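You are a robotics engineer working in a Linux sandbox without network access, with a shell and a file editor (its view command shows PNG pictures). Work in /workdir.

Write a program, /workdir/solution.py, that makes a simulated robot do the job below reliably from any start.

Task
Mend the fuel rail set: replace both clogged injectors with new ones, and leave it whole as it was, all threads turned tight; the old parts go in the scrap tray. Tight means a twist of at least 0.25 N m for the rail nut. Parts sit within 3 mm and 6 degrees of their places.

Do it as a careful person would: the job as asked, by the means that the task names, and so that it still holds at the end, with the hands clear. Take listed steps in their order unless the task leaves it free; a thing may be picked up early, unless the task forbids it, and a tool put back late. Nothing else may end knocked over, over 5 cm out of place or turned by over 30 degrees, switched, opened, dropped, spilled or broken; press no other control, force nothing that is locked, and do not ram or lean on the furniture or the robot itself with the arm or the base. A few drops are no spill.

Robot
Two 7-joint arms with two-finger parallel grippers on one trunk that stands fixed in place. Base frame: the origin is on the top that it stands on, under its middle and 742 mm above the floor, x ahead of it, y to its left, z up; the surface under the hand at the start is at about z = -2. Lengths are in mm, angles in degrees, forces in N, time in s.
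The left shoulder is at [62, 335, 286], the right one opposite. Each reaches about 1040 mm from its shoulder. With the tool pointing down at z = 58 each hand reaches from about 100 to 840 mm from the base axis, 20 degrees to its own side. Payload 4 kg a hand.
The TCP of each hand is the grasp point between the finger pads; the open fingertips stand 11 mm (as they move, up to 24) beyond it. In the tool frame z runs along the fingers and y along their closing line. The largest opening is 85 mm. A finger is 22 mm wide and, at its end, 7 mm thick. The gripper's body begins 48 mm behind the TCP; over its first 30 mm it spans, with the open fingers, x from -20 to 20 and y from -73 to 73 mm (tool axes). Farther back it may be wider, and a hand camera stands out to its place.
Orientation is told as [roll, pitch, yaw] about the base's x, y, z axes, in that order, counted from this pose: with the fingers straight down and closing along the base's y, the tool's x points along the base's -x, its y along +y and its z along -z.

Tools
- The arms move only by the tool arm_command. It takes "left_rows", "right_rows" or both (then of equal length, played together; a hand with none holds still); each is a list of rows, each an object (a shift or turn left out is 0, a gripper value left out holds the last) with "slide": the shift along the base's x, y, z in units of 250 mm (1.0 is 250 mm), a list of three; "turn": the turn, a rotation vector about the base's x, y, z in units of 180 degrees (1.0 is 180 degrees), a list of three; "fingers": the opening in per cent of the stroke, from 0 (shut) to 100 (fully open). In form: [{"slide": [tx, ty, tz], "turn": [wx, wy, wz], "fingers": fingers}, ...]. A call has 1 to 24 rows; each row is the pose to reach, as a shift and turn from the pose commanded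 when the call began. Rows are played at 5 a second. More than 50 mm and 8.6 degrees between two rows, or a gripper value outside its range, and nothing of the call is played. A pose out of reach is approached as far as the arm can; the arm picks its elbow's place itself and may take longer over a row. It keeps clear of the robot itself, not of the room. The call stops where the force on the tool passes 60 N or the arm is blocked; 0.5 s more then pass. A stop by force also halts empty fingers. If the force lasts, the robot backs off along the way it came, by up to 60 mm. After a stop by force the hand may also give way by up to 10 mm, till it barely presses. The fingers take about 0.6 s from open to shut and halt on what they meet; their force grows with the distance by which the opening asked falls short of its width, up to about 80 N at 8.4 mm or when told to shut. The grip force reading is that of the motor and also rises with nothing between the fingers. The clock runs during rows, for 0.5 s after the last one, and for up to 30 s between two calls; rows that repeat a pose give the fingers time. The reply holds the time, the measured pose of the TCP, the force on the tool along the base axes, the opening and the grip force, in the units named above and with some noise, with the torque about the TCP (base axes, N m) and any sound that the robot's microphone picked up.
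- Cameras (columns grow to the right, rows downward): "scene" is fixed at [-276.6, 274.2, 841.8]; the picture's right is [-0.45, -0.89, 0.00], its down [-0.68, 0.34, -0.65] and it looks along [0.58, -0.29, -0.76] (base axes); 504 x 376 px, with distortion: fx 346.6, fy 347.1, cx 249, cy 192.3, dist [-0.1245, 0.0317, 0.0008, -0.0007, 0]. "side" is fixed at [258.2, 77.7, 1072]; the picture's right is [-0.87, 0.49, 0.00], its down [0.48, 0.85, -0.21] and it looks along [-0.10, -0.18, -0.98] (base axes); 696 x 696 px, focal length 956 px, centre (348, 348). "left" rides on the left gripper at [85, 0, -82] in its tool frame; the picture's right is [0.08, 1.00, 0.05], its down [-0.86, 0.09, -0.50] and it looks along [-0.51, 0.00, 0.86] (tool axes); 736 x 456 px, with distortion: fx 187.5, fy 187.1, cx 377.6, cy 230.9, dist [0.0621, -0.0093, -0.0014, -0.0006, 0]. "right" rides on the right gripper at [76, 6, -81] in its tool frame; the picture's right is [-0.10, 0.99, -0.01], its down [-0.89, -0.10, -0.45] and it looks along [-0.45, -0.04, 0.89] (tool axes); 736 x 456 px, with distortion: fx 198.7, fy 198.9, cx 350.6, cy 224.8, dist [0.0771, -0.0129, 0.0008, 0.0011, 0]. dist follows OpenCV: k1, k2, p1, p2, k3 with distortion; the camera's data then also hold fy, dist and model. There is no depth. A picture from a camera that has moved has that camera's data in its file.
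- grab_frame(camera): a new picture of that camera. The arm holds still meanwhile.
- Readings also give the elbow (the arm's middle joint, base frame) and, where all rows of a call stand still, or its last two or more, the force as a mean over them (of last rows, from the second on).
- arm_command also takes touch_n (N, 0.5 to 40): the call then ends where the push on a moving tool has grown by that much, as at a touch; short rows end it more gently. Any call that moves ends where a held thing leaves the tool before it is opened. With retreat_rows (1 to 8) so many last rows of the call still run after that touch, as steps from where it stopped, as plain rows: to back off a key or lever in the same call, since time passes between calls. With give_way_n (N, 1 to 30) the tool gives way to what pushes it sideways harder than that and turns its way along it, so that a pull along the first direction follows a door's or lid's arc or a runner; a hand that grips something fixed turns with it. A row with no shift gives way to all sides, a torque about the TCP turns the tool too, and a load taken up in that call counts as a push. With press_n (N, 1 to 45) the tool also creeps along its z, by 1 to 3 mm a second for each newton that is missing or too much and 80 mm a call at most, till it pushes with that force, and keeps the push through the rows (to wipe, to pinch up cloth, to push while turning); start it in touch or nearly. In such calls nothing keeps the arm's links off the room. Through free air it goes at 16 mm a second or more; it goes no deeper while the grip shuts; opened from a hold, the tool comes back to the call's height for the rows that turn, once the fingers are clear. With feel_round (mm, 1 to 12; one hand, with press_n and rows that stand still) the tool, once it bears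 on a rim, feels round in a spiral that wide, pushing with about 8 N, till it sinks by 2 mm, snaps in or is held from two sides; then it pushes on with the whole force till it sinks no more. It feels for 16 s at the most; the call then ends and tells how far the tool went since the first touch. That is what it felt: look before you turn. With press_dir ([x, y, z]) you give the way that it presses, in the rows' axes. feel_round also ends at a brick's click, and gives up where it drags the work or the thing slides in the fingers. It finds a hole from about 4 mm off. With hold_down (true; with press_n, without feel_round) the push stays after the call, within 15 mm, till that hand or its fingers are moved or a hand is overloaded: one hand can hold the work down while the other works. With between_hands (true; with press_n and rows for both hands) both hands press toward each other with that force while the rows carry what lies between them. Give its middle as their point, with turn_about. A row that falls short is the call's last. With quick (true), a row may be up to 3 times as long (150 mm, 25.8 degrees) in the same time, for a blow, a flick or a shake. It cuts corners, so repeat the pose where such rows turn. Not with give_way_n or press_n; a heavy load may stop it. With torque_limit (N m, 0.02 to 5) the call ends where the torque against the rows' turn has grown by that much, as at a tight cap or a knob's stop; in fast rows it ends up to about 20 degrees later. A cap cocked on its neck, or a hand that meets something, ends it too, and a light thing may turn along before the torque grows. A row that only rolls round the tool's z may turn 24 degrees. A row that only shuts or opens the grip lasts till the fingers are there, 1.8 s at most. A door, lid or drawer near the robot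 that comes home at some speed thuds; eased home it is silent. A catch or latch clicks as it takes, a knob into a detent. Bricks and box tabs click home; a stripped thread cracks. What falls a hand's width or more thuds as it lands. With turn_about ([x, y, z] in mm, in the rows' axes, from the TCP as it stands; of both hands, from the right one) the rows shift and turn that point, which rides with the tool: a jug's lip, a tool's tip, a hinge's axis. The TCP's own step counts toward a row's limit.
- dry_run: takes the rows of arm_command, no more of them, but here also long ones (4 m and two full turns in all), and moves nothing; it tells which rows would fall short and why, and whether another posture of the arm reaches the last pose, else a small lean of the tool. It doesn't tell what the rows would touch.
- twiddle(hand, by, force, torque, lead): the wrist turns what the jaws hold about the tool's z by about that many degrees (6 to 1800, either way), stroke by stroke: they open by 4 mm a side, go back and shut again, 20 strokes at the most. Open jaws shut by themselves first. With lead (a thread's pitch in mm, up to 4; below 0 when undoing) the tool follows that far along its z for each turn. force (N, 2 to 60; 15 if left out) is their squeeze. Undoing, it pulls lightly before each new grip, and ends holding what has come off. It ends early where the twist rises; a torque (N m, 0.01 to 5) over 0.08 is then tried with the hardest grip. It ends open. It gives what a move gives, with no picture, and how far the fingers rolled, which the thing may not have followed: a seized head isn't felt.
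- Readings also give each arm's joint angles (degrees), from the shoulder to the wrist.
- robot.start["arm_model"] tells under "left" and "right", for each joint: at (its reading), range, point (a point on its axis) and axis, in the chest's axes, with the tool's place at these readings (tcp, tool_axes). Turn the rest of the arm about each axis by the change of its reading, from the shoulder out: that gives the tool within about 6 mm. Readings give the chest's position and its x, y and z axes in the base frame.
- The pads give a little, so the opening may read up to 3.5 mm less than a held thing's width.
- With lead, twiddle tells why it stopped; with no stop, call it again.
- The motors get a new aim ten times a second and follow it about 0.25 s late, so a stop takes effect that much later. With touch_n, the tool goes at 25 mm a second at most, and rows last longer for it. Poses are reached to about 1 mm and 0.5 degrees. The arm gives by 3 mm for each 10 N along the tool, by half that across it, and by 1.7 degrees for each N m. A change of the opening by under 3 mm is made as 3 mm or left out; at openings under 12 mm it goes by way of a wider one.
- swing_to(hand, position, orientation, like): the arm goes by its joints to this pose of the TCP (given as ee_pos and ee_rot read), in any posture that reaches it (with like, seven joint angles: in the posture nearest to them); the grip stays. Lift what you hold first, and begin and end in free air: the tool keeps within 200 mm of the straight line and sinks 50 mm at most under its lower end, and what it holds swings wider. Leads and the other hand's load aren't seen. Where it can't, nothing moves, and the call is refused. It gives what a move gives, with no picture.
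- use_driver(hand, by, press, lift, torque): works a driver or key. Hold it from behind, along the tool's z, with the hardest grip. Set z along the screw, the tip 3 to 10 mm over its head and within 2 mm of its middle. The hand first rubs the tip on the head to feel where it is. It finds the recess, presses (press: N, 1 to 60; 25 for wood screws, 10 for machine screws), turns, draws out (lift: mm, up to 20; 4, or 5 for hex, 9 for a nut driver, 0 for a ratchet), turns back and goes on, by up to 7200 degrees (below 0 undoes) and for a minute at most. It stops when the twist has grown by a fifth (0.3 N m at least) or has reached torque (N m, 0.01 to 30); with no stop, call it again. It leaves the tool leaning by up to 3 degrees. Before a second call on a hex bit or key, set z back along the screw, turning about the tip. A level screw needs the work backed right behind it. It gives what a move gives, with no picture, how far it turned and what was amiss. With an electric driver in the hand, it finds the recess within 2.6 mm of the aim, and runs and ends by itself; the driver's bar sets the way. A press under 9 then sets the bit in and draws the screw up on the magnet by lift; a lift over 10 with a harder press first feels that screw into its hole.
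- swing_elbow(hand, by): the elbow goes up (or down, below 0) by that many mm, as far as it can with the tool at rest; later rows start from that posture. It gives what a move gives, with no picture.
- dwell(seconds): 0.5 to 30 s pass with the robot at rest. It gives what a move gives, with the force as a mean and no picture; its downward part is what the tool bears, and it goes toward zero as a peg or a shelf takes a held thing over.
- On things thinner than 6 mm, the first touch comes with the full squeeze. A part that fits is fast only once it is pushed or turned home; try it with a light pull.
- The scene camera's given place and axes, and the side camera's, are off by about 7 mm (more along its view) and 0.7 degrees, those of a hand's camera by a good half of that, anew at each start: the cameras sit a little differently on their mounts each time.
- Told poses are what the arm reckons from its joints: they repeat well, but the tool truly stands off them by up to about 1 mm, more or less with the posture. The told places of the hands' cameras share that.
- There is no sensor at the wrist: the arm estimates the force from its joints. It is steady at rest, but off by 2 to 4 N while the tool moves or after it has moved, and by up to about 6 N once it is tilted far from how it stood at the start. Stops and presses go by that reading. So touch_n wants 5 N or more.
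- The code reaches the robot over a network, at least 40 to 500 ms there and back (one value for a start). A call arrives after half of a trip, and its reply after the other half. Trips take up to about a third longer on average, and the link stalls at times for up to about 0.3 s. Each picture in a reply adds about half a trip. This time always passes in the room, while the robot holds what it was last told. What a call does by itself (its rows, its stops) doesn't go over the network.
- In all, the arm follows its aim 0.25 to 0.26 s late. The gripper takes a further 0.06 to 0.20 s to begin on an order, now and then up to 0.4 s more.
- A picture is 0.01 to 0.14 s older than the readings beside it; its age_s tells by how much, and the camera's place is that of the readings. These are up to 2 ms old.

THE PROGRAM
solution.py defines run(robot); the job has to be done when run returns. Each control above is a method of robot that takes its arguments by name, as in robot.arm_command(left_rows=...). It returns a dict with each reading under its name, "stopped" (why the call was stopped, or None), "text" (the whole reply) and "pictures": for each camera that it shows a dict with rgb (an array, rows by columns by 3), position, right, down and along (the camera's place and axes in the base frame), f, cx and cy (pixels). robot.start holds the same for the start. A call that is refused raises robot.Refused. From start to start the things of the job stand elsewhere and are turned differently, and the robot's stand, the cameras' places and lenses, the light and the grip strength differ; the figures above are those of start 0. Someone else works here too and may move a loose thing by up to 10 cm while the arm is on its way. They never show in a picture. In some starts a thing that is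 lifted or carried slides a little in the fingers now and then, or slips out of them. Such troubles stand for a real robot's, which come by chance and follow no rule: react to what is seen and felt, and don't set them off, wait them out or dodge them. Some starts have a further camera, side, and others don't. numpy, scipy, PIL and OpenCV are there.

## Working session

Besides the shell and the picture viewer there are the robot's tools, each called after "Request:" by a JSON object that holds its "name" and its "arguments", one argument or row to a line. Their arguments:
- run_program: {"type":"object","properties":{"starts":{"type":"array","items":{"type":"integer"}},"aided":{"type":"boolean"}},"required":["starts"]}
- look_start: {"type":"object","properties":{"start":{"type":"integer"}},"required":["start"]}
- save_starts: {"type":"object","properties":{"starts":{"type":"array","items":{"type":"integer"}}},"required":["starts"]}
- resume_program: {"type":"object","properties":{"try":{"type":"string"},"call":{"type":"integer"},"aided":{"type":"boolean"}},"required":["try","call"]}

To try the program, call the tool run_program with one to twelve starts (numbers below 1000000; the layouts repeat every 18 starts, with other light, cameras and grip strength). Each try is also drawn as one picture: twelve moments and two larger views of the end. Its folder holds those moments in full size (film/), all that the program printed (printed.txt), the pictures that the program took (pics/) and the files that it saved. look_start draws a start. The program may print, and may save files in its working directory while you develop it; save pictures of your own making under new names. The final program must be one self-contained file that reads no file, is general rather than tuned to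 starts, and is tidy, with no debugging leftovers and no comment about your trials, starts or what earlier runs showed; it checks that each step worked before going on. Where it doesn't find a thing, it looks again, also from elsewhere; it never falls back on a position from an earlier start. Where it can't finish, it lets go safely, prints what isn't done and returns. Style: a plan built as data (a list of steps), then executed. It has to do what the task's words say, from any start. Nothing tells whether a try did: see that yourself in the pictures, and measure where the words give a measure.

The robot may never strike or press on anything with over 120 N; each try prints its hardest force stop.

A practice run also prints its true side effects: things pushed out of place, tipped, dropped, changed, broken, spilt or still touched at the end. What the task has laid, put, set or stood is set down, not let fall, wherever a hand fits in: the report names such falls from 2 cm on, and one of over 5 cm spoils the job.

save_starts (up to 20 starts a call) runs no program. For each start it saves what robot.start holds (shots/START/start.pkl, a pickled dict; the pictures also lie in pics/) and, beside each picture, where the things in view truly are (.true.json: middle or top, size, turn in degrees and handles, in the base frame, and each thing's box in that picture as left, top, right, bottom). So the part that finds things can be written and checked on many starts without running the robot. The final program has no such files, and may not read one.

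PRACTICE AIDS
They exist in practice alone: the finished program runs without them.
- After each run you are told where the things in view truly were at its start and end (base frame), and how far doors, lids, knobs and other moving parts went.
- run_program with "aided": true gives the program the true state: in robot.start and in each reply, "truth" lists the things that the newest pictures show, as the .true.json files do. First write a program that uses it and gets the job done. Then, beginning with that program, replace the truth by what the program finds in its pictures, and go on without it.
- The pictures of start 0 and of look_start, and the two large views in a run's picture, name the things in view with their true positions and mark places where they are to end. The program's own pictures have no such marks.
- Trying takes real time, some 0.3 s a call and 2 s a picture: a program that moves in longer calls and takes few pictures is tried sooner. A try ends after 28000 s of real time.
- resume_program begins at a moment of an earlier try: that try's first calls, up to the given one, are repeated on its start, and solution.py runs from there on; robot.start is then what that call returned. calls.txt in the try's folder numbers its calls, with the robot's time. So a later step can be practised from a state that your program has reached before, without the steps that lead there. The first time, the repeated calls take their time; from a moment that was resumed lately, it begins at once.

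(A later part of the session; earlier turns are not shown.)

```bash
cd /workdir/dev; cat src/a_geometry.py src/b_robot_model.py src/c_views.py
```

```text
"""Mends the fuel rail set: nuts and rail off, clogged injectors out, new ones in, rail and nuts back on.

Lengths are in mm and angles in degrees. Part sizes are nominal; the set's own scale is measured.
"""
import contextlib
import copy
import functools
import itertools
from dataclasses import dataclass

import cv2
import numpy as np
from scipy.ndimage import map_coordinates
from scipy.optimize import least_squares
from scipy.spatial import ConvexHull
from scipy.spatial.transform import Rotation

# ---------------------------------------------------------------- geometry

X, Y, Z = np.eye(3)
ORIGIN = np.zeros(3)
DOWN = np.diag([-1.0, 1.0, -1.0])


class Trouble(Exception):
    """A step has not worked."""


class NoRoom(Trouble):
    """No arm can get to a place; nothing has been touched."""


def norm(v):
    return np.linalg.norm(v, axis=-1)


def unit(v):
    return np.asarray(v, float) / np.maximum(norm(v), 1e-12)[..., None]


def turn(vector):
    """The rotation by a rotation vector in degrees."""
    return cv2.Rodrigues(np.radians(np.asarray(vector, float)))[0]


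def turn_vector(axes):
    return Rotation.from_matrix(axes).as_rotvec(degrees=True)


def heading(v):
    return np.degrees(np.arctan2(v[1], v[0]))


def angle_between(a, b):
    return np.degrees(np.arccos(np.clip(unit(a) @ unit(b), -1, 1)))


def wrap(angle):
    return (angle + 180) % 360 - 180


def axes_from(z, x):
    """Axes with this z, and with x as near to the given one as can be."""
    z = unit(z)
    x = unit(x - z * (x @ z))
    return np.column_stack([x, np.cross(z, x), z])


def tilted(axes, tilt):
    """The axes turned the shortest way until their z is at this angle to the vertical."""
    return turn(unit(np.cross(axes[:, 2], Z)) * (angle_between(axes[:, 2], Z) - tilt)) @ axes


@dataclass(frozen=True, eq=False)
class Pose:
    """A place and three axes (columns). Calling it maps points out of its frame."""
    at: np.ndarray
    axes: np.ndarray

    def __call__(self, points):
        return np.asarray(points, float) @ self.axes.T + self.at

    def __matmul__(self, other):
        return Pose(self(other.at), self.axes @ other.axes)

    def place(self, parts, scale=1.0):
        return [self(part * scale) for part in parts]

    def local(self, points):
        return (np.asarray(points, float) - self.at) @ self.axes

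    def inverse(self):
        return Pose(self.local(ORIGIN), self.axes.T)

    def moved(self, shift):
        return Pose(self.at + shift, self.axes)

    def turned(self, vector):
        return Pose(self.at, turn(vector) @ self.axes)

    def backed(self, distance):
        """Drawn back along its own z."""
        return self.moved(-distance * self.axes[:, 2])

    def way_to(self, other):
        """The shift and the rotation vector that lead to another pose."""
        return other.at - self.at, turn_vector(other.axes @ self.axes.T)

    def nudged(self, change):
        """Shifted by change[:3] and turned by change[3:6], both in its own axes."""
        return Pose(self(change[:3]), self.axes @ turn(change[3:6]))


def upright(at, yaw=0.0):
    return Pose(np.asarray(at, float), turn(Z * yaw))


def from_above(at, facing):
    """The pose of a tool that points down, with its camera toward this heading."""
    return Pose(np.asarray(at, float), axes_from(-Z, turn(Z * facing) @ X))


def box(xs, ys, zs):
    return np.array(list(itertools.product(xs, ys, zs)), float)


def lathe(*rings, sides=24):
    """The vertices of rings (z, radius) round the z axis."""
    a = np.arange(sides) * 2 * np.pi / sides
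    return np.vstack([np.column_stack([r * np.cos(a), r * np.sin(a), np.full(sides, z)]) for z, r in rings])


def rod(start, end, radius):
    along = np.subtract(end, start, dtype=float)
    pose = Pose(np.asarray(start, float), axes_from(along, np.eye(3)[abs(along).argmin()]))
    return pose(lathe((0, radius), (norm(along), radius), sides=12))


def wireframe(parts, spacing):
    """Points along the edges and face diagonals of convex parts."""
    points = []
    for part in parts:
        edges = {edge for face in ConvexHull(part).simplices for edge in itertools.combinations(sorted(face), 2)}
        points += [part] + [np.linspace(part[a], part[b], int(norm(part[a] - part[b]) / spacing) + 2)[1:-1]
                            for a, b in edges]
    return np.vstack(points)


class Solid:
    """Convex parts, given by their vertices, to which distances can be measured."""

    def __init__(self, parts):
        self.parts = list(parts)
        self.faces = [np.unique(ConvexHull(part).equations.round(5), axis=0) for part in self.parts]
        self.lows, self.highs = (np.array([bound(part, axis=0) for part in self.parts]) for bound in (np.min, np.max))

    def clearance(self, points, enough=60.0):
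        """The least distance of the points, negative inside; off edges and corners it errs on the short side."""
        points = np.ascontiguousarray(points.T)
        apart = np.maximum(self.lows - points.max(1), points.min(1) - self.highs).max(1)
        for k in np.argsort(apart):
            if apart[k] >= enough:
                break
            outside = np.maximum(self.lows[k, :, None] - points, points - self.highs[k, :, None]).max(0)
            near = outside < enough
            beyond = (self.faces[k][:, :3] @ points[:, near] + self.faces[k][:, 3:]).max(0)
            enough = np.maximum(beyond, outside[near]).min(initial=enough)
        return float(enough)
# ---------------------------------------------------------------- the robot's shape

OPEN = 85.3
SHOULDER = np.array([60.0, 330.0, 285.6])
UPPER_ARM, FOREARM, HAND_LENGTH = 420.8, 314.4, 309.5
JOINTS_EASY = np.array([(-120, 120), (-60, 90), (-1, 1), (25, 134), (-100, 100), (28, 100), (-110, 110)])
JOINTS_POSSIBLE = np.array([(-165, 165), (-110, 120), (-2, 2), (10, 142), (-150, 150), (12, 113), (-150, 150)])
JOINT_LEVERS = np.array([1, 1, 0, 0.8, 0.5, 0.6, 0.25])
WRIST_PARTS = [lathe((-135, 40), (-350, 50), sides=12), box((30, 74), (-47, 47), (-170, -133)),
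               box((30, 115), (-24, 24), (-128, -68))]
STAND_PARTS = ([lathe((-15, 60), (135, 60)), box((-115, 0), (-36, 36), (85, 135)), rod((-20, 0, 100), (-100, 0, 750), 32)]
               + [part + SHOULDER * (1, side, 0) for side in (-1, 1)
                  for part in (box((-52, 52), (-52, 52), (-15, 6)), lathe((0, 48), (200, 48), (250, 58), (335, 58)))])


def fingertip(gap):
    """How far the fingertips stand beyond the TCP at this opening."""
    return np.sqrt(57.15 ** 2 - (gap / 2 - 5.4) ** 2) - 32.3


def gripper_parts(gap):
    """The gripper as convex parts in the tool frame."""
    h, t = gap / 2, fingertip(gap)
    knuckle = box((-13.5, 13.5), (h + 21, h + 31), (t - 55, t - 46))
    hinge = box((-19.5, 19.5), (h + 1, h + 13), (t - 50, t - 39))
    finger = [box((-11, 11), (h, h + 7), (t - 38, t)),
              box((-7.5, 7.5), (h + 6, h + 14), (t - 42, t - 5)),
              np.vstack([knuckle, hinge * (0.7, 1, 1)]),
              np.vstack([knuckle, box((-13.5, 13.5), (50, 63 + h / 8), (-68 - h / 2, -60 - h / 2))]),
              np.vstack([hinge, box((-19.5, 19.5), (7, 19), (-83, -72))])]
    return finger + [part * (1, -1, 1) for part in finger] + [lathe((-56, 30), (-73, 40), (-135, 40), sides=12)]


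@functools.lru_cache(maxsize=None)
def hand_points(gap):
    """Points all over the gripper, its camera and the wrist, in the tool frame."""
    return np.vstack([wireframe(gripper_parts(gap), 12), wireframe(WRIST_PARTS, 30)])


def joints_for(side, tool):
    """The joint angles that give a tool pose with the elbow up (side: 1 left, -1 right)."""
    wrist = tool.backed(HAND_LENGTH).at - SHOULDER * (1, side, 1)
    bend = np.arccos(np.clip((wrist @ wrist - UPPER_ARM ** 2 - FOREARM ** 2) / (2 * UPPER_ARM * FOREARM), -1, 1))
    lean = np.arctan2(norm(wrist[:2]), wrist[2]) - np.arctan2(FOREARM * np.sin(bend), UPPER_ARM + FOREARM * np.cos(bend))
    m = (turn(Z * heading(wrist)) @ turn(Y * np.degrees(lean + bend))).T @ tool.axes * (-1, -1, 1)
    rest = [lean, 0, bend, side * np.arctan2(m[1, 2], m[0, 2]), np.arccos(np.clip(m[2, 2], -1, 1)),
            side * np.arctan2(m[2, 1], -m[2, 0])]
    return np.array([-side * heading(wrist), *np.degrees(rest)])


def tool_for(side, joints):
    """The inverse of joints_for."""
    upper = turn(Z * -side * joints[0]) @ turn(Y * joints[1])
    fore = upper @ turn(Y * joints[3])
    axes = fore @ turn(Z * side * joints[4]) @ turn(Y * joints[5]) @ turn(Z * (side * joints[6] + 180))
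    wrist = SHOULDER * (1, side, 1) + UPPER_ARM * upper[:, 2] + FOREARM * fore[:, 2]
    return Pose(wrist + HAND_LENGTH * axes[:, 2], axes)


def elbow_for(side, tool):
    joints = joints_for(side, tool)
    return SHOULDER * (1, side, 1) + turn(Z * -side * joints[0]) @ turn(Y * joints[1]) @ (UPPER_ARM * Z)


def strain(side, tool):
    """0 for an easy posture, 1 more for each joint that is close to its end, infinite out of reach."""
    shares = ((joints_for(side, tool)[:, None] - JOINTS_EASY) / (JOINTS_POSSIBLE - JOINTS_EASY)).max(1).clip(0)
    return np.inf if shares.max() > 1 else float(shares @ shares)
# ---------------------------------------------------------------- pictures

# A tint is the least of some linear mixes of r, g and b; a pixel has it where it passes a share of its brightness.
TINTS = {"green": ([(-0.75, 1, -0.25)], 0.5), "blue": ([(-0.7, -0.3, 1)], 0.5), "red": ([(1, -0.8, -0.2)], 0.9),
         "brown": ([(0, 1.3, -1.3), (1, -1, 0), (-0.7, 2, 0)], 0.2),
         "dark": ([(-1 / 3, -1 / 3, -1 / 3)], 0.0), "light": ([(1 / 3, 1 / 3, 1 / 3)], 0.0)}


def sample(image, pixels):
    """The image's values at these pixels, zero outside it."""
    return map_coordinates(image, [pixels[..., 1], pixels[..., 0]], order=1, output=np.float32)


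def paint(canvas, pixels, value=1):
    """Fills the convex hull of the pixels."""
    if len(pixels) > 2:
        cv2.fillConvexPoly(canvas, cv2.convexHull(np.round(pixels * 8).astype(np.int32)), value, shift=3)
    return canvas


def camera_of(picture):
    return Pose(np.array(picture["position"], float),
                Rotation.from_matrix(np.column_stack([picture[k] for k in ("right", "down", "along")])).as_matrix())


class View:
    """A white-balanced picture with its camera. `clear` is 1 where no gripper is in the way."""

    def __init__(self, picture, camera):
        self.camera, self.tool = camera, None
        self.focal = np.array([picture["f"], picture.get("fy", picture["f"])])
        self.centre = np.array([picture["cx"], picture["cy"]])
        self.dist = np.array(picture.get("dist", np.zeros(5)), float)
        rgb = np.asarray(picture["rgb"], np.float32)
        some = rgb[::4, ::4].reshape(-1, 3) + 1
        some = some[some.mean(1) > np.percentile(some.mean(1), 30)]
        some = some / some.mean(1, keepdims=True)
        greyish = some[np.ptp(some, axis=1) <= np.percentile(np.ptp(some, axis=1), 60)]
        self.rgb = rgb / np.median(greyish, axis=0)
        self.clear = np.ones(rgb.shape[:2], np.uint8)
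        self.tints, self.masks = {}, {}

    def project(self, points):
        """The pixels of points; those far outside the lens's field are put well outside the picture."""
        c = self.camera.local(points)
        depth = np.maximum(c[..., 2], np.hypot(c[..., 0], c[..., 1]) / 12 + 1e-9)
        x, y = c[..., 0] / depth, c[..., 1] / depth
        k1, k2, p1, p2, k3 = self.dist
        r = x * x + y * y
        s = np.minimum(r, 5.0)
        gain = 1 + s * (k1 + s * (k2 + s * k3))
        bent = [x * gain + 2 * p1 * x * y + p2 * (r + 2 * x * x), y * gain + p1 * (r + 2 * y * y) + 2 * p2 * x * y]
        return np.stack(bent, -1) * self.focal + self.centre

    def rays(self, pixels):
        flat = ((np.asarray(pixels, float) - self.centre) / self.focal).reshape(-1, 1, 2)
        flat = cv2.undistortPoints(flat, np.eye(3), self.dist)[:, 0]
        rays = unit(np.column_stack([flat, np.ones(len(flat))])) @ self.camera.axes.T
        return rays.reshape(np.shape(pixels)[:-1] + (3,))

    def hit(self, pixels, height):
        """Where the pixels' rays meet a level plane."""
        rays = self.rays(pixels)
        return self.camera.at + rays * ((height - self.camera.at[2]) / np.minimum(rays[..., 2:], -1e-3))

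    def pixel_size(self, point):
        """About how many mm a pixel spans at this point."""
        return max(self.camera.local(point)[2], 1.0) / self.focal[0]

    def shows(self, points):
        return sample(self.clear, self.project(np.atleast_2d(points))) > 0.99

    def without(self, parts):
        """The same view, with what these parts cover left out."""
        covered = np.zeros_like(self.clear)
        for part in parts:
            points = wireframe([part], 40) if np.ptp(part, axis=0).max() > 150 else part
            paint(covered, self.project(points[unit(self.camera.local(points))[:, 2] > 0.2]))
        view = copy.copy(self)
        view.clear = self.clear * (cv2.dilate(covered, np.ones((3, 3), np.uint8)) == 0)
        return view

    def seen_from(self, frame):
        """The same view, with its camera given in another frame."""
        view = copy.copy(self)
        view.camera = frame.inverse() @ self.camera
        return view

    def tint(self, name):
        if name not in self.tints:
            self.tints[name] = cv2.GaussianBlur((self.rgb @ np.float32(TINTS[name][0]).T).min(2), (0, 0), 0.6)
        return self.tints[name]

    def mask(self, name):
        if name not in self.masks:
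            self.masks[name] = self.tint(name) > 4 + TINTS[name][1] * self.tint("light")
        return self.masks[name] & self.clear


class Chart:
    """A grid of points on a level plane, on which several views can be compared."""

    def __init__(self, xs, ys, height, step):
        self.step = step
        self.points = np.stack(np.meshgrid(np.arange(*xs, step), np.arange(*ys, step), [height], indexing="ij"), -1)[:, :, 0]

    @classmethod
    def around(cls, point, reach, step):
        return cls((point[0] - reach, point[0] + reach), (point[1] - reach, point[1] + reach), point[2], step)

    def votes(self, views, mask_of):
        """For each point, the share of the views showing it whose mask holds there."""
        hits, seen = 0.0, 0.0
        for view in views:
            pixels = view.project(self.points)
            hits, seen = hits + sample(mask_of(view), pixels), seen + sample(view.clear, pixels)
        return hits / np.maximum(seen, 1)

    def patches(self, mask, least, most=np.inf):
        """The points of each connected patch with an area (mm2) between the bounds, the largest first."""
        count, labels, stats, _ = cv2.connectedComponentsWithStats(mask.astype(np.uint8))
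        areas = stats[:, cv2.CC_STAT_AREA] * self.step ** 2
        return [self.points[labels == k] for k in np.argsort(-areas) if k and least <= areas[k] <= most]


def crossing(sightings):
    """The point nearest to the rays of sightings (view, point); if they leave it open, it keeps the first one's height."""
    weights, target = 0.002 * np.outer(Z, Z), 0.002 * sightings[0][1][2] * Z
    for view, point in sightings:
        ray = unit(point - view.camera.at)
        across = np.eye(3) - np.outer(ray, ray)
        weights, target = weights + across, target + across @ point
    return np.linalg.solve(weights, target)


def contrast(views, places, pale, dark):
    """For each place, how much lighter (as a logarithm) the views show it at the pale offsets than at the dark ones."""
    total, count = 0.0, 0.5
    for view in views:
        light, means, weight = np.log(view.tint("light") + 10) * view.clear, [], 1.0
        for offsets in (pale, dark):
            pixels = view.project(places[:, None] + offsets)
            seen = sample(view.clear, pixels).mean(1)
            means.append(sample(light, pixels).mean(1) / np.maximum(seen, 1e-3))
            weight = weight * seen
        total, count = total + weight * (means[0] - means[1]), count + weight
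    return total / count


def rectangle(points):
    """The smallest level rectangle round points: its pose, with x along its longer side, and its size."""
    centre, size, yaw = cv2.minAreaRect(np.float32(points[:, :2]))
    return upright((*centre, points[0, 2]), yaw + 90 * (size[1] > size[0])), sorted(size, reverse=True)


def hidden(points, eye, cover):
    """Which points a convex part hides from an eye."""
    faces = ConvexHull(cover).equations
    at_eye, at_points = faces[:, :3] @ eye + faces[:, 3], points @ faces[:, :3].T + faces[:, 3]
    crossings = at_eye / (at_eye - at_points + 1e-12)
    enters = np.where(at_eye > at_points, crossings, 0).max(1)
    leaves = np.where(at_eye > at_points, np.inf, crossings).min(1)
    return (enters < leaves) & (enters < 1 - 1 / norm(points - eye))


def outline(view, parts, covers=()):
    """Points along the outline of convex parts: weights over their vertices, and outward normals.

    Stretches within another part, or behind one of the covers, are left out.
    """
    def polygon(vertices):
        pixels = view.project(vertices)
        order = cv2.convexHull(pixels.astype(np.float32), returnPoints=False)[:, 0]
        sides = pixels[np.roll(order, -1)] - pixels[order]
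        normals = unit(sides[:, ::-1] * (1, -1))
        return order, norm(sides), normals, (normals * pixels[order]).sum(1)

    vertices = np.vstack(parts)
    polygons = [polygon(part) for part in parts]
    weights, normals, owners, first = [], [], [], 0
    for k, (order, lengths, outward, _) in enumerate(polygons):
        ends = np.cumsum(lengths)
        along = np.linspace(0, ends[-1], int(np.clip(ends[-1] / 1.5, 16, 240)), endpoint=False) + 1e-6
        side = np.minimum(np.searchsorted(ends, along), len(order) - 1)
        rest = (ends[side] - along) / np.maximum(lengths[side], 1e-9)
        weight = np.zeros((len(along), len(vertices)))
        weight[np.arange(len(along)), first + order[side]] = rest
        weight[np.arange(len(along)), first + np.roll(order, -1)[side]] += 1 - rest
        weights.append(weight)
        normals.append(outward[side])
        owners.append(np.full(len(along), k))
        first += len(parts[k])
    weights, normals, owners = np.vstack(weights), np.vstack(normals), np.concatenate(owners)
    points = weights @ vertices
    pixels = view.project(points)
    keep = (sample(view.clear, pixels + normals) > 0.99) & (sample(view.clear, pixels - normals) > 0.99)
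    for k, (_, _, outward, offsets) in enumerate(polygons):
        keep &= (owners == k) | (((pixels + normals) @ outward.T - offsets).max(1) > 0.7)
    for cover in covers:
        keep &= ~hidden(points, view.camera.at, cover)
    return weights[keep], normals[keep]


def falls(view, tint, pixels, normals):
    """By how much a tint falls along the normals; "any" takes any change of colour, "line" a dark line."""
    def at(name, offset):
        return sample(view.tint(name), pixels + offset * normals)

    if tint == "line":
        return np.minimum(at("light", -1.8), at("light", 1.8)) - at("light", 0)
    if tint == "any":
        return np.sqrt(sum((at(name, -0.8) - at(name, 0.8)) ** 2 for name in ("light", "blue", "red")))
    return at(tint, -0.8) - at(tint, 0.8)


def find_edges(view, tint, pixels, normals, reach):
    """Where the tint falls most steeply along each normal, within reach pixels, and by how much."""
    steps = np.arange(-reach, reach + 0.01, 0.25)
    fall = falls(view, tint, pixels[:, None] + normals[:, None] * steps[:, None], normals[:, None])
    peak = (fall * (1 - 0.3 * (steps / reach) ** 2)).argmax(1)
    strength = fall[np.arange(len(peak)), peak]
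    weight = np.clip(fall - 0.6 * strength[:, None], 1e-9, None) * (abs(steps - steps[peak][:, None]) < 1.6)
    return pixels + normals * ((weight * steps).sum(1) / weight.sum(1))[:, None], strength


def align(views, shape, spreads, reaches=(6, 4, 3, 2.5, 2.5)):
    """Fits a shape's outlines to the edges in the views.

    shape(x) lists (tint, parts, covers); each x is expected within its spread of zero.
    Returns x and, for each outline, the share of it that then lies on an edge.
    """
    spreads = np.array(spreads, float)
    x = np.zeros(len(spreads))
    shares = np.zeros(len(shape(x)))
    for reach in reaches:
        shapes = [shape(x)] + [shape(x + step) for step in np.diag(spreads * 1e-3)]
        slopes, misses, strengths, owners = [], [], [], []
        for (k, (tint, parts, covers)), view in itertools.product(enumerate(shapes[0]), views):
            weights, normals = outline(view, parts, covers)
            if len(weights) < 4:
                continue
            pixels = view.project(weights @ np.array([np.vstack(version[k][1]) for version in shapes]))
            edges, strength = find_edges(view, tint, pixels[0], normals, reach)
            slopes.append(((pixels[1:] - pixels[0]) * normals).sum(2).T * 1e3)
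            misses.append(((edges - pixels[0]) * normals).sum(1))
            strengths.append(np.clip(strength / max(np.percentile(strength, 60), 8.0), 0, 1))
            owners += [k] * len(weights)
        if not slopes:
            break
        slopes, misses, strengths = np.vstack(slopes), np.concatenate(misses), np.concatenate(strengths)
        change = np.zeros(len(x))
        for slack in np.geomspace(reach / 2, reach / 6, 5):
            weighted = slopes.T * strengths ** 2 / (1 + ((misses - slopes @ change) / slack) ** 2)
            change = np.linalg.solve(weighted @ slopes + np.eye(len(x)), weighted @ misses - x / spreads)
        x = x + change * spreads
        on_edge = (abs(misses - slopes @ change) < 1.0) & (strengths > 0.35)
        shares = np.bincount(owners, on_edge, len(shares)) / np.maximum(np.bincount(owners, None, len(shares)), 1)
    return x, shares


def overlap(views, tint, parts, covers=()):
    """How well the parts cover the patch of a tint where they are, from 0 to 1."""
    middle, both, either = np.vstack(parts).mean(0), 0, 1
    for view in views:
        pixels = view.project(np.vstack(parts))
        span = 1.4 * np.ptp(pixels, axis=0).max()
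        corner = (pixels.min(0) + pixels.max(0) - span) / 2
        grid = corner + np.dstack(np.meshgrid(np.arange(96), np.arange(96))) * span / 96
        drawn = np.zeros((96, 96), np.uint8)
        for part in parts:
            paint(drawn, (view.project(part) - corner) * 96 / span)
        for cover in covers:
            if norm(cover.mean(0) - view.camera.at) < norm(middle - view.camera.at):
                paint(drawn, (view.project(cover) - corner) * 96 / span, 2)
        counted = (drawn < 2) & (sample(view.clear, grid) > 0.99)
        seen = sample(view.mask(tint), grid)[counted] > 0.5
        both, either = both + np.sum(seen & (drawn[counted] > 0)), either + np.sum(seen | (drawn[counted] > 0))
    return both / either
```

```bash
cd /workdir/dev; cat src/d_parts.py src/e_hands.py
```

```text
# ---------------------------------------------------------------- the parts' shapes

# The manifold's frame: on the table between the studs, x along the row, y toward the plenum.
SEATS, STUDS = (-108, -36, 36, 108), (-158, 158)
SEAT_HEIGHT, RAIL_HEIGHT, NUT_HEIGHT, STUD_TOP = 45.4, 100.0, 131.0, 143.0
MANIFOLD = ([box((-176, 176), (-25, 25), (0, 42)), rod((-130, 103, 38), (125, 103, 38), 27),
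             box((124, 130), (75, 131), (0, 68))]
            + [rod((x, 0, 43), (x, 0, 58), 14) for x in SEATS]
            + [rod((x, 26, 24), (x, 84, 40), 15) for x in SEATS]
            + [part + (x, 0, 0) for x in STUDS for part in (
                box((-20, 20), (-50, 50), (0, 4)), box((-6, 6), (-45, 45), (4, 8)),
                rod((0, 0, 43), (0, 0, 126), 10), rod((0, 0, 126), (0, 0, STUD_TOP), 3))])

# The rail, from the middle of its cups' rims.
RAIL_TUBE = np.vstack([box((-129, 129), (-11, 11), (13, 29)), box((-129, 129), (-9, 9), (31,))])
RAIL_EARS = [part for x in STUDS for part in (box((0.81 * x, x), (-7.8, 7.8), (26, 31)),
                                              lathe((26, 11), (31, 11)) + (x, 0, 0))]
RAIL_CUPS = [lathe((0, 10.3), (13, 10.3)) + (x, 0, 0) for x in SEATS]
RAIL_VALVE = [lathe((31, 6.5), (35.5, 6.5), sides=6), lathe((35.5, 4.7), (45.5, 4.7))]
RAIL = [RAIL_TUBE, *RAIL_EARS, *RAIL_CUPS, *RAIL_VALVE]

# A nut, from the boss on its underside. Its faces are told by their edges, and by rings (z, radius) that lie
# in the hole, on the face, inside the rim and outside it.
NUT = lathe((0, 8.7), (3.5, 12.5), (15, 12.5))
NUT_EDGES = {1: [("any", lathe((15, 11.8))), ("dark", lathe((15, 4.1)))],
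             -1: [("any", lathe((3.5, 12))), ("any", lathe((0, 8.7))), ("dark", lathe((0, 4.1)))]}
NUT_RINGS = {1: lathe((15, 2.5), (15, 8), (15, 10), (15, 14), sides=16),
             -1: lathe((0, 2.5), (0, 6.7), (3.5, 10.5), (3.5, 14.5), sides=16)}

# An injector, from the tip of its nozzle, with the connector toward -y.
CONNECTOR = Pose(46.0 * Z, turn(X * 23.5))
INJECTOR_BODY = [lathe((23, 9.9), (50.8, 9.9), (54, 7.5)), CONNECTOR(box((-6.9, 6.9), (-19, -6), (-4.4, 4.4)))]
INJECTOR_ENDS = [lathe((0.5, 5), (3, 6.5), (13.5, 6.5)), lathe((13.5, 8.9), (23, 8.9)),
                 lathe((54, 6.4), (61, 6.4), (64, 4.3))]
INJECTOR_RINGS = [lathe((7.8, 6.8)), lathe((59.5, 6.7))]
INJECTOR_SOCKET = [CONNECTOR(box((-5.5, 5.5), (-19.4, -18.4), (-4, 4)))]
INJECTOR = INJECTOR_BODY + INJECTOR_ENDS

# The spares holder, from the table under its middle.
HOLDER = [box((-24, 24), (-59, 59), (0, 4))] + [lathe((4, 14), (21, 14)) + (0, y, 0) for y in (-32, 32)]

# The leaflet's stand, from the middle of its front edge; x runs from -1 to 1 over its width.
LEAFLET = np.vstack([box((-1, 1), (-8, 215), (0,)), box((-1, 1), (150, 215), (297,))])
LEAFLET_LEAN, LEAFLET_WIDTH = 28.0, 430.0
# ---------------------------------------------------------------- the hands

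FREE_ROOM = 25.0
TOUCH = 10.0
GIVE = 0.3


def true_camera_shift(view):
    """How far a hand camera truly is off its told place, found from where it sees the open fingers.

    The view is given in the tool frame, and so is the shift.
    """
    h, t = OPEN / 2, fingertip(OPEN)
    edges = [(np.multiply(a, (1, side, 1)), np.multiply(b, (1, side, 1)), side) for side in (-1, 1)
             for a, b in (((-11, h, t - 30), (-11, h, t - 4)), ((-6.5, h, t), (7.5, h, t)))]
    points = np.vstack([np.linspace(a, b, 10) for a, b, _ in edges])
    along = np.repeat([unit(b - a) * side for a, b, side in edges], 10, axis=0)
    normals = unit(view.project(points + along) - view.project(points))[:, ::-1] * (1, -1)
    across = np.arange(-14, 14.1, 0.7)
    shifts = box(across, across, np.arange(-14, 14.1, 2)) @ axes_from(view.camera.at, Y).T
    pixels, light = view.project(points - shifts[:, None]), np.log(view.tint("light") + 20)
    contrast = np.clip(sample(light, pixels + normals) - sample(light, pixels - normals), -0.6, 0.6).mean(1)
    shift = shifts[contrast.argmax()]
    for _ in range(3):
        seen = find_edges(view, "dark", view.project(points - shift), normals, 2)[0]
        shift = least_squares(lambda d: ((view.project(points - d) - seen) * normals).sum(1), shift,
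                              loss="soft_l1", f_scale=0.3).x
    return shift


class Hand:
    """One arm with its gripper and camera. `readings` is shared by both hands."""

    def __init__(self, robot, name, readings):
        self.robot, self.name, self.readings = robot, name, readings
        self.side = 1 if name == "left" else -1
        self.shoulder = SHOULDER * (1, self.side, 1)
        self.rest = from_above((370, 540 * self.side, 380), 60 * self.side)
        self.aim = self.pose
        self.mount = self.pose.inverse() @ camera_of(robot.start["pictures"][name])
        self.correction = upright(true_camera_shift(View(robot.start["pictures"][name], self.mount)) @ self.mount.axes)
        self.held, self.grasp, self.held_gap, self.snapped = None, None, 0.0, False
        self.grip = self.first_grip = self.grip_bias = None
        self.random = np.random.default_rng(0)

    def read(self, what):
        return np.array(self.readings[f"{self.name}_{what}"], float)

    @property
    def pose(self):
        return Pose(self.read("ee_pos"), Rotation.from_euler("xyz", self.read("ee_rot"), degrees=True).as_matrix() @ DOWN)

    @property
    def gap(self):
        return float(self.read("finger_gap"))

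    @property
    def push(self):
        """The force with which the tool pushes down; below 0 it pulls."""
        return self.read("contact_force")[2]

    @property
    def load(self):
        """The parts of what is held, in the tool frame."""
        return self.held.parts(self.grip) if self.held else []

    def reach_to(self, point):
        return norm((point - self.shoulder)[:2])

    def heard(self, sound):
        return any(line.startswith("heard") and sound in line for line in self.readings["text"].splitlines())

    def arm_parts(self, tool=None):
        """The arm's links as they stand, or as they would with the tool at a pose."""
        elbow = elbow_for(self.side, tool) if tool else self.read("elbow")
        return [rod(self.shoulder, elbow, 62), rod(elbow, (tool or self.pose).backed(HAND_LENGTH).at, 55)]

    def parts(self, tool=None):
        return self.arm_parts(tool) + (tool or self.pose).place(gripper_parts(self.gap) + WRIST_PARTS + self.load)

    def gauge(self, obstacles, gap=None):
        """A function that tells how much room the arm and its load would have with the tool at a pose."""
        points = hand_points(round(gap or self.gap))
        points = np.vstack([points, wireframe(self.load, 15)]) if self.held else points

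        def room(tool):
            forearm = np.linspace(elbow_for(self.side, tool), tool.backed(HAND_LENGTH).at, 8)
            return obstacles.clearance(tool(points), obstacles.clearance(forearm, 105) - 50)

        return room

    def view(self, picture):
        view = View(picture, camera_of(picture) @ self.correction)
        view.tool = camera_of(picture) @ self.mount.inverse()
        return view.without(view.tool.place(gripper_parts(self.gap)))

    def look(self):
        return self.view(self.robot.grab_frame(camera=self.name)["pictures"][self.name])

    def take(self, thing, grasp):
        """Notes that the fingers have shut on a thing, which brings it to their middle."""
        self.held, self.grasp, self.held_gap = thing, grasp, self.gap
        self.grip = (grasp.tool.inverse() @ thing.pose).moved(grasp.tool.local(self.pose.at) * (-1, 0, -1))
        if grasp.hold == "top":
            self.know_grip(self.grip, self.look())

    def see_grip(self, view):
        return self.held.fit_in_hand([view.seen_from(self.pose)], self.first_grip)

    def know_grip(self, grip, view):
        """Takes a measure of the grip, and notes by how much the hand's own view is off it."""
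        self.grip = self.first_grip = grip
        self.grip_bias = self.see_grip(view).inverse() @ grip

    def check_grip(self):
        """Looks whether a thing that is held by its top has slid in the fingers."""
        if self.grasp.hold == "top":
            self.grip = self.see_grip(self.look()) @ self.grip_bias

    def tool_for_load(self, pose):
        """The tool pose that brings the held thing to a pose."""
        return pose @ self.grip.inverse()

    def leave(self):
        """Notes that the held thing stays where it is now."""
        thing, self.held = self.held, None
        thing.pose = self.pose @ self.grip
        return thing

    def rows(self, poses):
        """The rows for poses, with turns that run on smoothly past half a revolution."""
        rows, last = [], ORIGIN
        for shift, vector in map(self.aim.way_to, poses):
            last = min(vector, vector - 360 * unit(vector), key=lambda v: norm(v - last))
            rows.append({"slide": (shift / 250).tolist(), "turn": (last / 180).tolist()})
        return rows

    def note(self, reply, aim=None):
        """Takes in the reply to a call that moved this arm."""
        self.readings.update(reply)
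        self.aim = self.pose if aim is None or reply["stopped"] else aim
        self.snapped = self.heard("snap") or self.snapped and not self.heard("pop")
        if self.held and (self.gap < self.held_gap / 2 or "left the tool" in reply["text"]):
            thing = self.leave()
            thing.lost = True
            raise Trouble(f"the {thing.name} slipped out of the {self.name} hand")

    def command(self, rows, **options):
        """Plays rows and tells whether they were stopped."""
        aim = self.aim.moved(np.multiply(rows[-1].get("slide", ORIGIN), 250))
        aim = aim.turned(np.multiply(rows[-1].get("turn", ORIGIN), 180))
        self.note(self.robot.arm_command(**{f"{self.name}_rows": rows}, **options), aim)
        if "out of reach" in self.readings["text"]:
            self.aim = self.pose
            raise Trouble(f"the {self.name} arm cannot reach its place")
        return bool(self.readings["stopped"])

    def set_gap(self, gap):
        self.command([{"fingers": float(np.clip(gap / 85 * 100, 0, 100))}])

    def is_at(self, pose, slack):
        shift, vector = self.pose.way_to(pose)
        return norm(shift) < slack and norm(vector) < slack * 0.6

    def follow(self, poses):
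        """Goes through poses in free air and comes to rest at the last."""
        poses = [*poses, poses[-1]]
        for first in range(0, len(poses), 24):
            if self.command(self.rows(poses[first:first + 24])):
                raise Trouble(f"the {self.name} arm was stopped on its way")
        if not self.is_at(poses[-1], 2.0):
            self.command([{}, {}])
        if not self.is_at(poses[-1], 8.0):
            raise Trouble(f"the {self.name} arm did not get to its place")

    def line(self, goal, step, start=None):
        start = start or self.aim
        shift, vector = start.way_to(goal)
        count = int(max(norm(shift) / step, norm(vector) / 8)) + 1
        return [start.moved(shift * k / count).turned(vector * k / count) for k in range(1, count + 1)]

    def move(self, goal, step=30):
        self.follow(self.line(goal, step))

    def settle(self, goal):
        """Goes to a pose and corrects what the readings show to be left over."""
        for slack in (0.4, 0.8, 1.0):
            if self.is_at(goal, slack):
                break
            self.aim = self.pose
            self.move(goal)

    def shift(self, vector, step=30, **options):
        """Shifts the aim, in touch with things or not, and tells whether that was stopped."""
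        return self.command(self.rows(self.line(self.aim.moved(vector), step)), **options)

    def feel(self, vector, force=TOUCH):
        """Shifts slowly and tells whether that ended at a touch. A touch counts once it is felt twice."""
        end, way, first_touch = self.aim.at + vector, unit(vector), None
        while self.shift(vector, max(2.0, norm(vector) / 23), touch_n=force):
            vector = way * ((end - self.aim.at) @ way)
            if vector @ way < GIVE * force + 1 or first_touch is not None and norm(self.aim.at - first_touch) < 1:
                return True
            first_touch = self.aim.at
        return False

    def press(self, force):
        """Pushes down until a snap is heard or the force is reached, and eases off."""
        for _ in range(12):
            if self.snapped or self.push >= force or self.shift(-2 * Z):
                break
        self.shift(max(self.push, 0) * GIVE * Z)

    def is_held_down(self):
        """Tells by a light pull whether what the fingers grip is fast."""
        height = self.pose.at[2]
        self.shift(4 * Z)
        rise = self.pose.at[2] - height
        self.shift(-4 * Z)
        return rise < 2.5

    def roll(self, angle, rise=0.0, step=23, **options):
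        """Turns the upright tool about the vertical, and tells whether that was stopped."""
        count = int(abs(angle) / step) + 1
        axis = -self.aim.axes[:, 2]
        return self.command([{"turn": (axis * angle * k / count / 180).tolist(), "slide": [0, 0, rise * k / count / 250]}
                             for k in range(1, count + 1)], **options)

    def can_bend_to(self, pose):
        joints = joints_for(self.side, pose)
        return all(JOINTS_POSSIBLE[k, 0] <= joints[k] <= JOINTS_POSSIBLE[k, 1] for k in (3, 5))

    def raised(self, pose, height):
        """The pose lifted toward a height, as far as the joints allow."""
        while pose.at[2] < height and self.can_bend_to(pose.moved(20 * Z)):
            pose = pose.moved(20 * Z)
        return pose

    def drawn_clear(self, pose, room):
        """The pose drawn back until it has room round it, as far as the joints allow."""
        best, most = pose, room(pose)
        for backed in map(pose.backed, range(15, 160, 15)):
            if most >= FREE_ROOM or not self.can_bend_to(backed):
                break
            best, most = max((best, most), (backed, room(backed)), key=lambda pair: pair[1])
        return best

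    def arc(self, first, last):
        """The tool poses by which the joints go straight from one posture to another."""
        fine = [tool_for(self.side, joints) for joints in np.linspace(first, last, int(abs(last - first).max() / 3) + 2)]
        steps = [max(norm(shift) / 40, norm(vector) / 7) for shift, vector in map(Pose.way_to, fine, fine[1:])]
        shares = np.interp(np.linspace(0, sum(steps), int(sum(steps) + 1.99)), np.cumsum([0] + steps), np.linspace(0, 1, len(fine)))
        return [tool_for(self.side, first + (last - first) * share) for share in shares[1:]]

    def search(self, first, last, is_free):
        """A free route between postures, from trees of short moves grown at both ends; None if they do not meet."""
        def nearest(tree, joints):
            return min(tree, key=lambda path: norm((path[-1] - joints) * JOINT_LEVERS))

        trees = [[first]], [[last]]
        for count in range(1200):
            target = self.random.uniform(*JOINTS_POSSIBLE.T)
            path = nearest(trees[count % 2], target)
            path = path + [path[-1] + (target - path[-1]) * min(1, self.random.uniform(4, 25) / norm((target - path[-1]) * JOINT_LEVERS))]
            if is_free(self.arc(*path[-2:])):
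                trees[count % 2].append(path)
                rest = nearest(trees[1 - count % 2], path[-1])
                if is_free(self.arc(path[-1], rest[-1])):
                    path, route = (rest + path[::-1] if count % 2 else path + rest[::-1]), []
                    while len(path) > 1:
                        far = next(k for k in range(len(path) - 1, 0, -1) if k == 1 or is_free(self.arc(path[0], path[k])))
                        route, path = route + self.arc(path[0], path[far]), path[far:]
                    return route
        return None

    def routes(self, start, goal, room):
        """Free routes between two poses: first those that rise, cross and sink, the lowest first; then searched ones."""
        def is_free(route):
            return all(-120 < pose.at[0] < 720 and abs(pose.at[1]) < 660 and room(pose) >= needed
                       for pose in route[1::2] + route[::2])

        needed = min(FREE_ROOM, room(start), room(goal)) - 3
        for height in (0, 120, 180, 240, 320, 420):
            up, down = self.raised(start, height), self.raised(goal, height)
            crossing = self.arc(joints_for(self.side, up), joints_for(self.side, down))
            route = self.line(up, 40, start) + crossing + self.line(goal, 30, down)
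            if is_free(route):
                yield route
        for needed in (needed, needed, min(needed, 12)):
            route = self.search(joints_for(self.side, start), joints_for(self.side, goal), is_free)
            if route:
                yield route

    def can_follow(self, poses):
        some = poses[::-(len(poses) // 24 + 1)][::-1]
        try:
            return "every row is in reach" in self.robot.dry_run(**{f"{self.name}_rows": self.rows(some)})["text"]
        except self.robot.Refused:
            return False

    def raise_elbow(self):
        """Brings the elbow back up, where routes expect it, if it has wandered off."""
        for _ in range(3):
            if norm(self.read("elbow") - elbow_for(self.side, self.pose)) > 130:
                self.note(self.robot.swing_elbow(hand=self.name, by=400))

    def is_wound_up(self):
        joints = self.read("joint angles")
        return abs(joints[0]) > 160 or abs(joints - joints_for(self.side, self.pose)).max() > 120

    def unwind(self):
        """From rest, goes by the joints to the posture that routes expect there."""
        angles = Rotation.from_matrix(self.rest.axes @ DOWN).as_euler("xyz", degrees=True)
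        self.note(self.robot.swing_to(hand=self.name, position=self.rest.at.tolist(), orientation=angles.tolist(),
                                      like=joints_for(self.side, self.rest).tolist()))

    def travel(self, goal, obstacles, gap=None):
        """Goes to a pose, clear of the obstacles, and arrives with this opening."""
        if self.gauge(obstacles, gap)(goal) < -3:
            raise NoRoom(f"there is no room for the {self.name} hand at its place")
        way_out = self.drawn_clear(self.aim, self.gauge(obstacles))
        if way_out is not self.aim:
            self.move(way_out)
        if gap and gap < self.gap - 2:
            self.set_gap(gap)
        self.raise_elbow()
        room, self.aim = self.gauge(obstacles), self.pose
        way_in = self.drawn_clear(goal, room)
        for route in self.routes(way_out, way_in, room):
            route += self.line(goal, 25, way_in)
            if self.can_follow(route):
                self.follow(route)
                self.raise_elbow()
                if gap and gap > self.gap + 2:
                    self.set_gap(gap)
                return
        raise NoRoom(f"the {self.name} arm finds no way to its place")
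```

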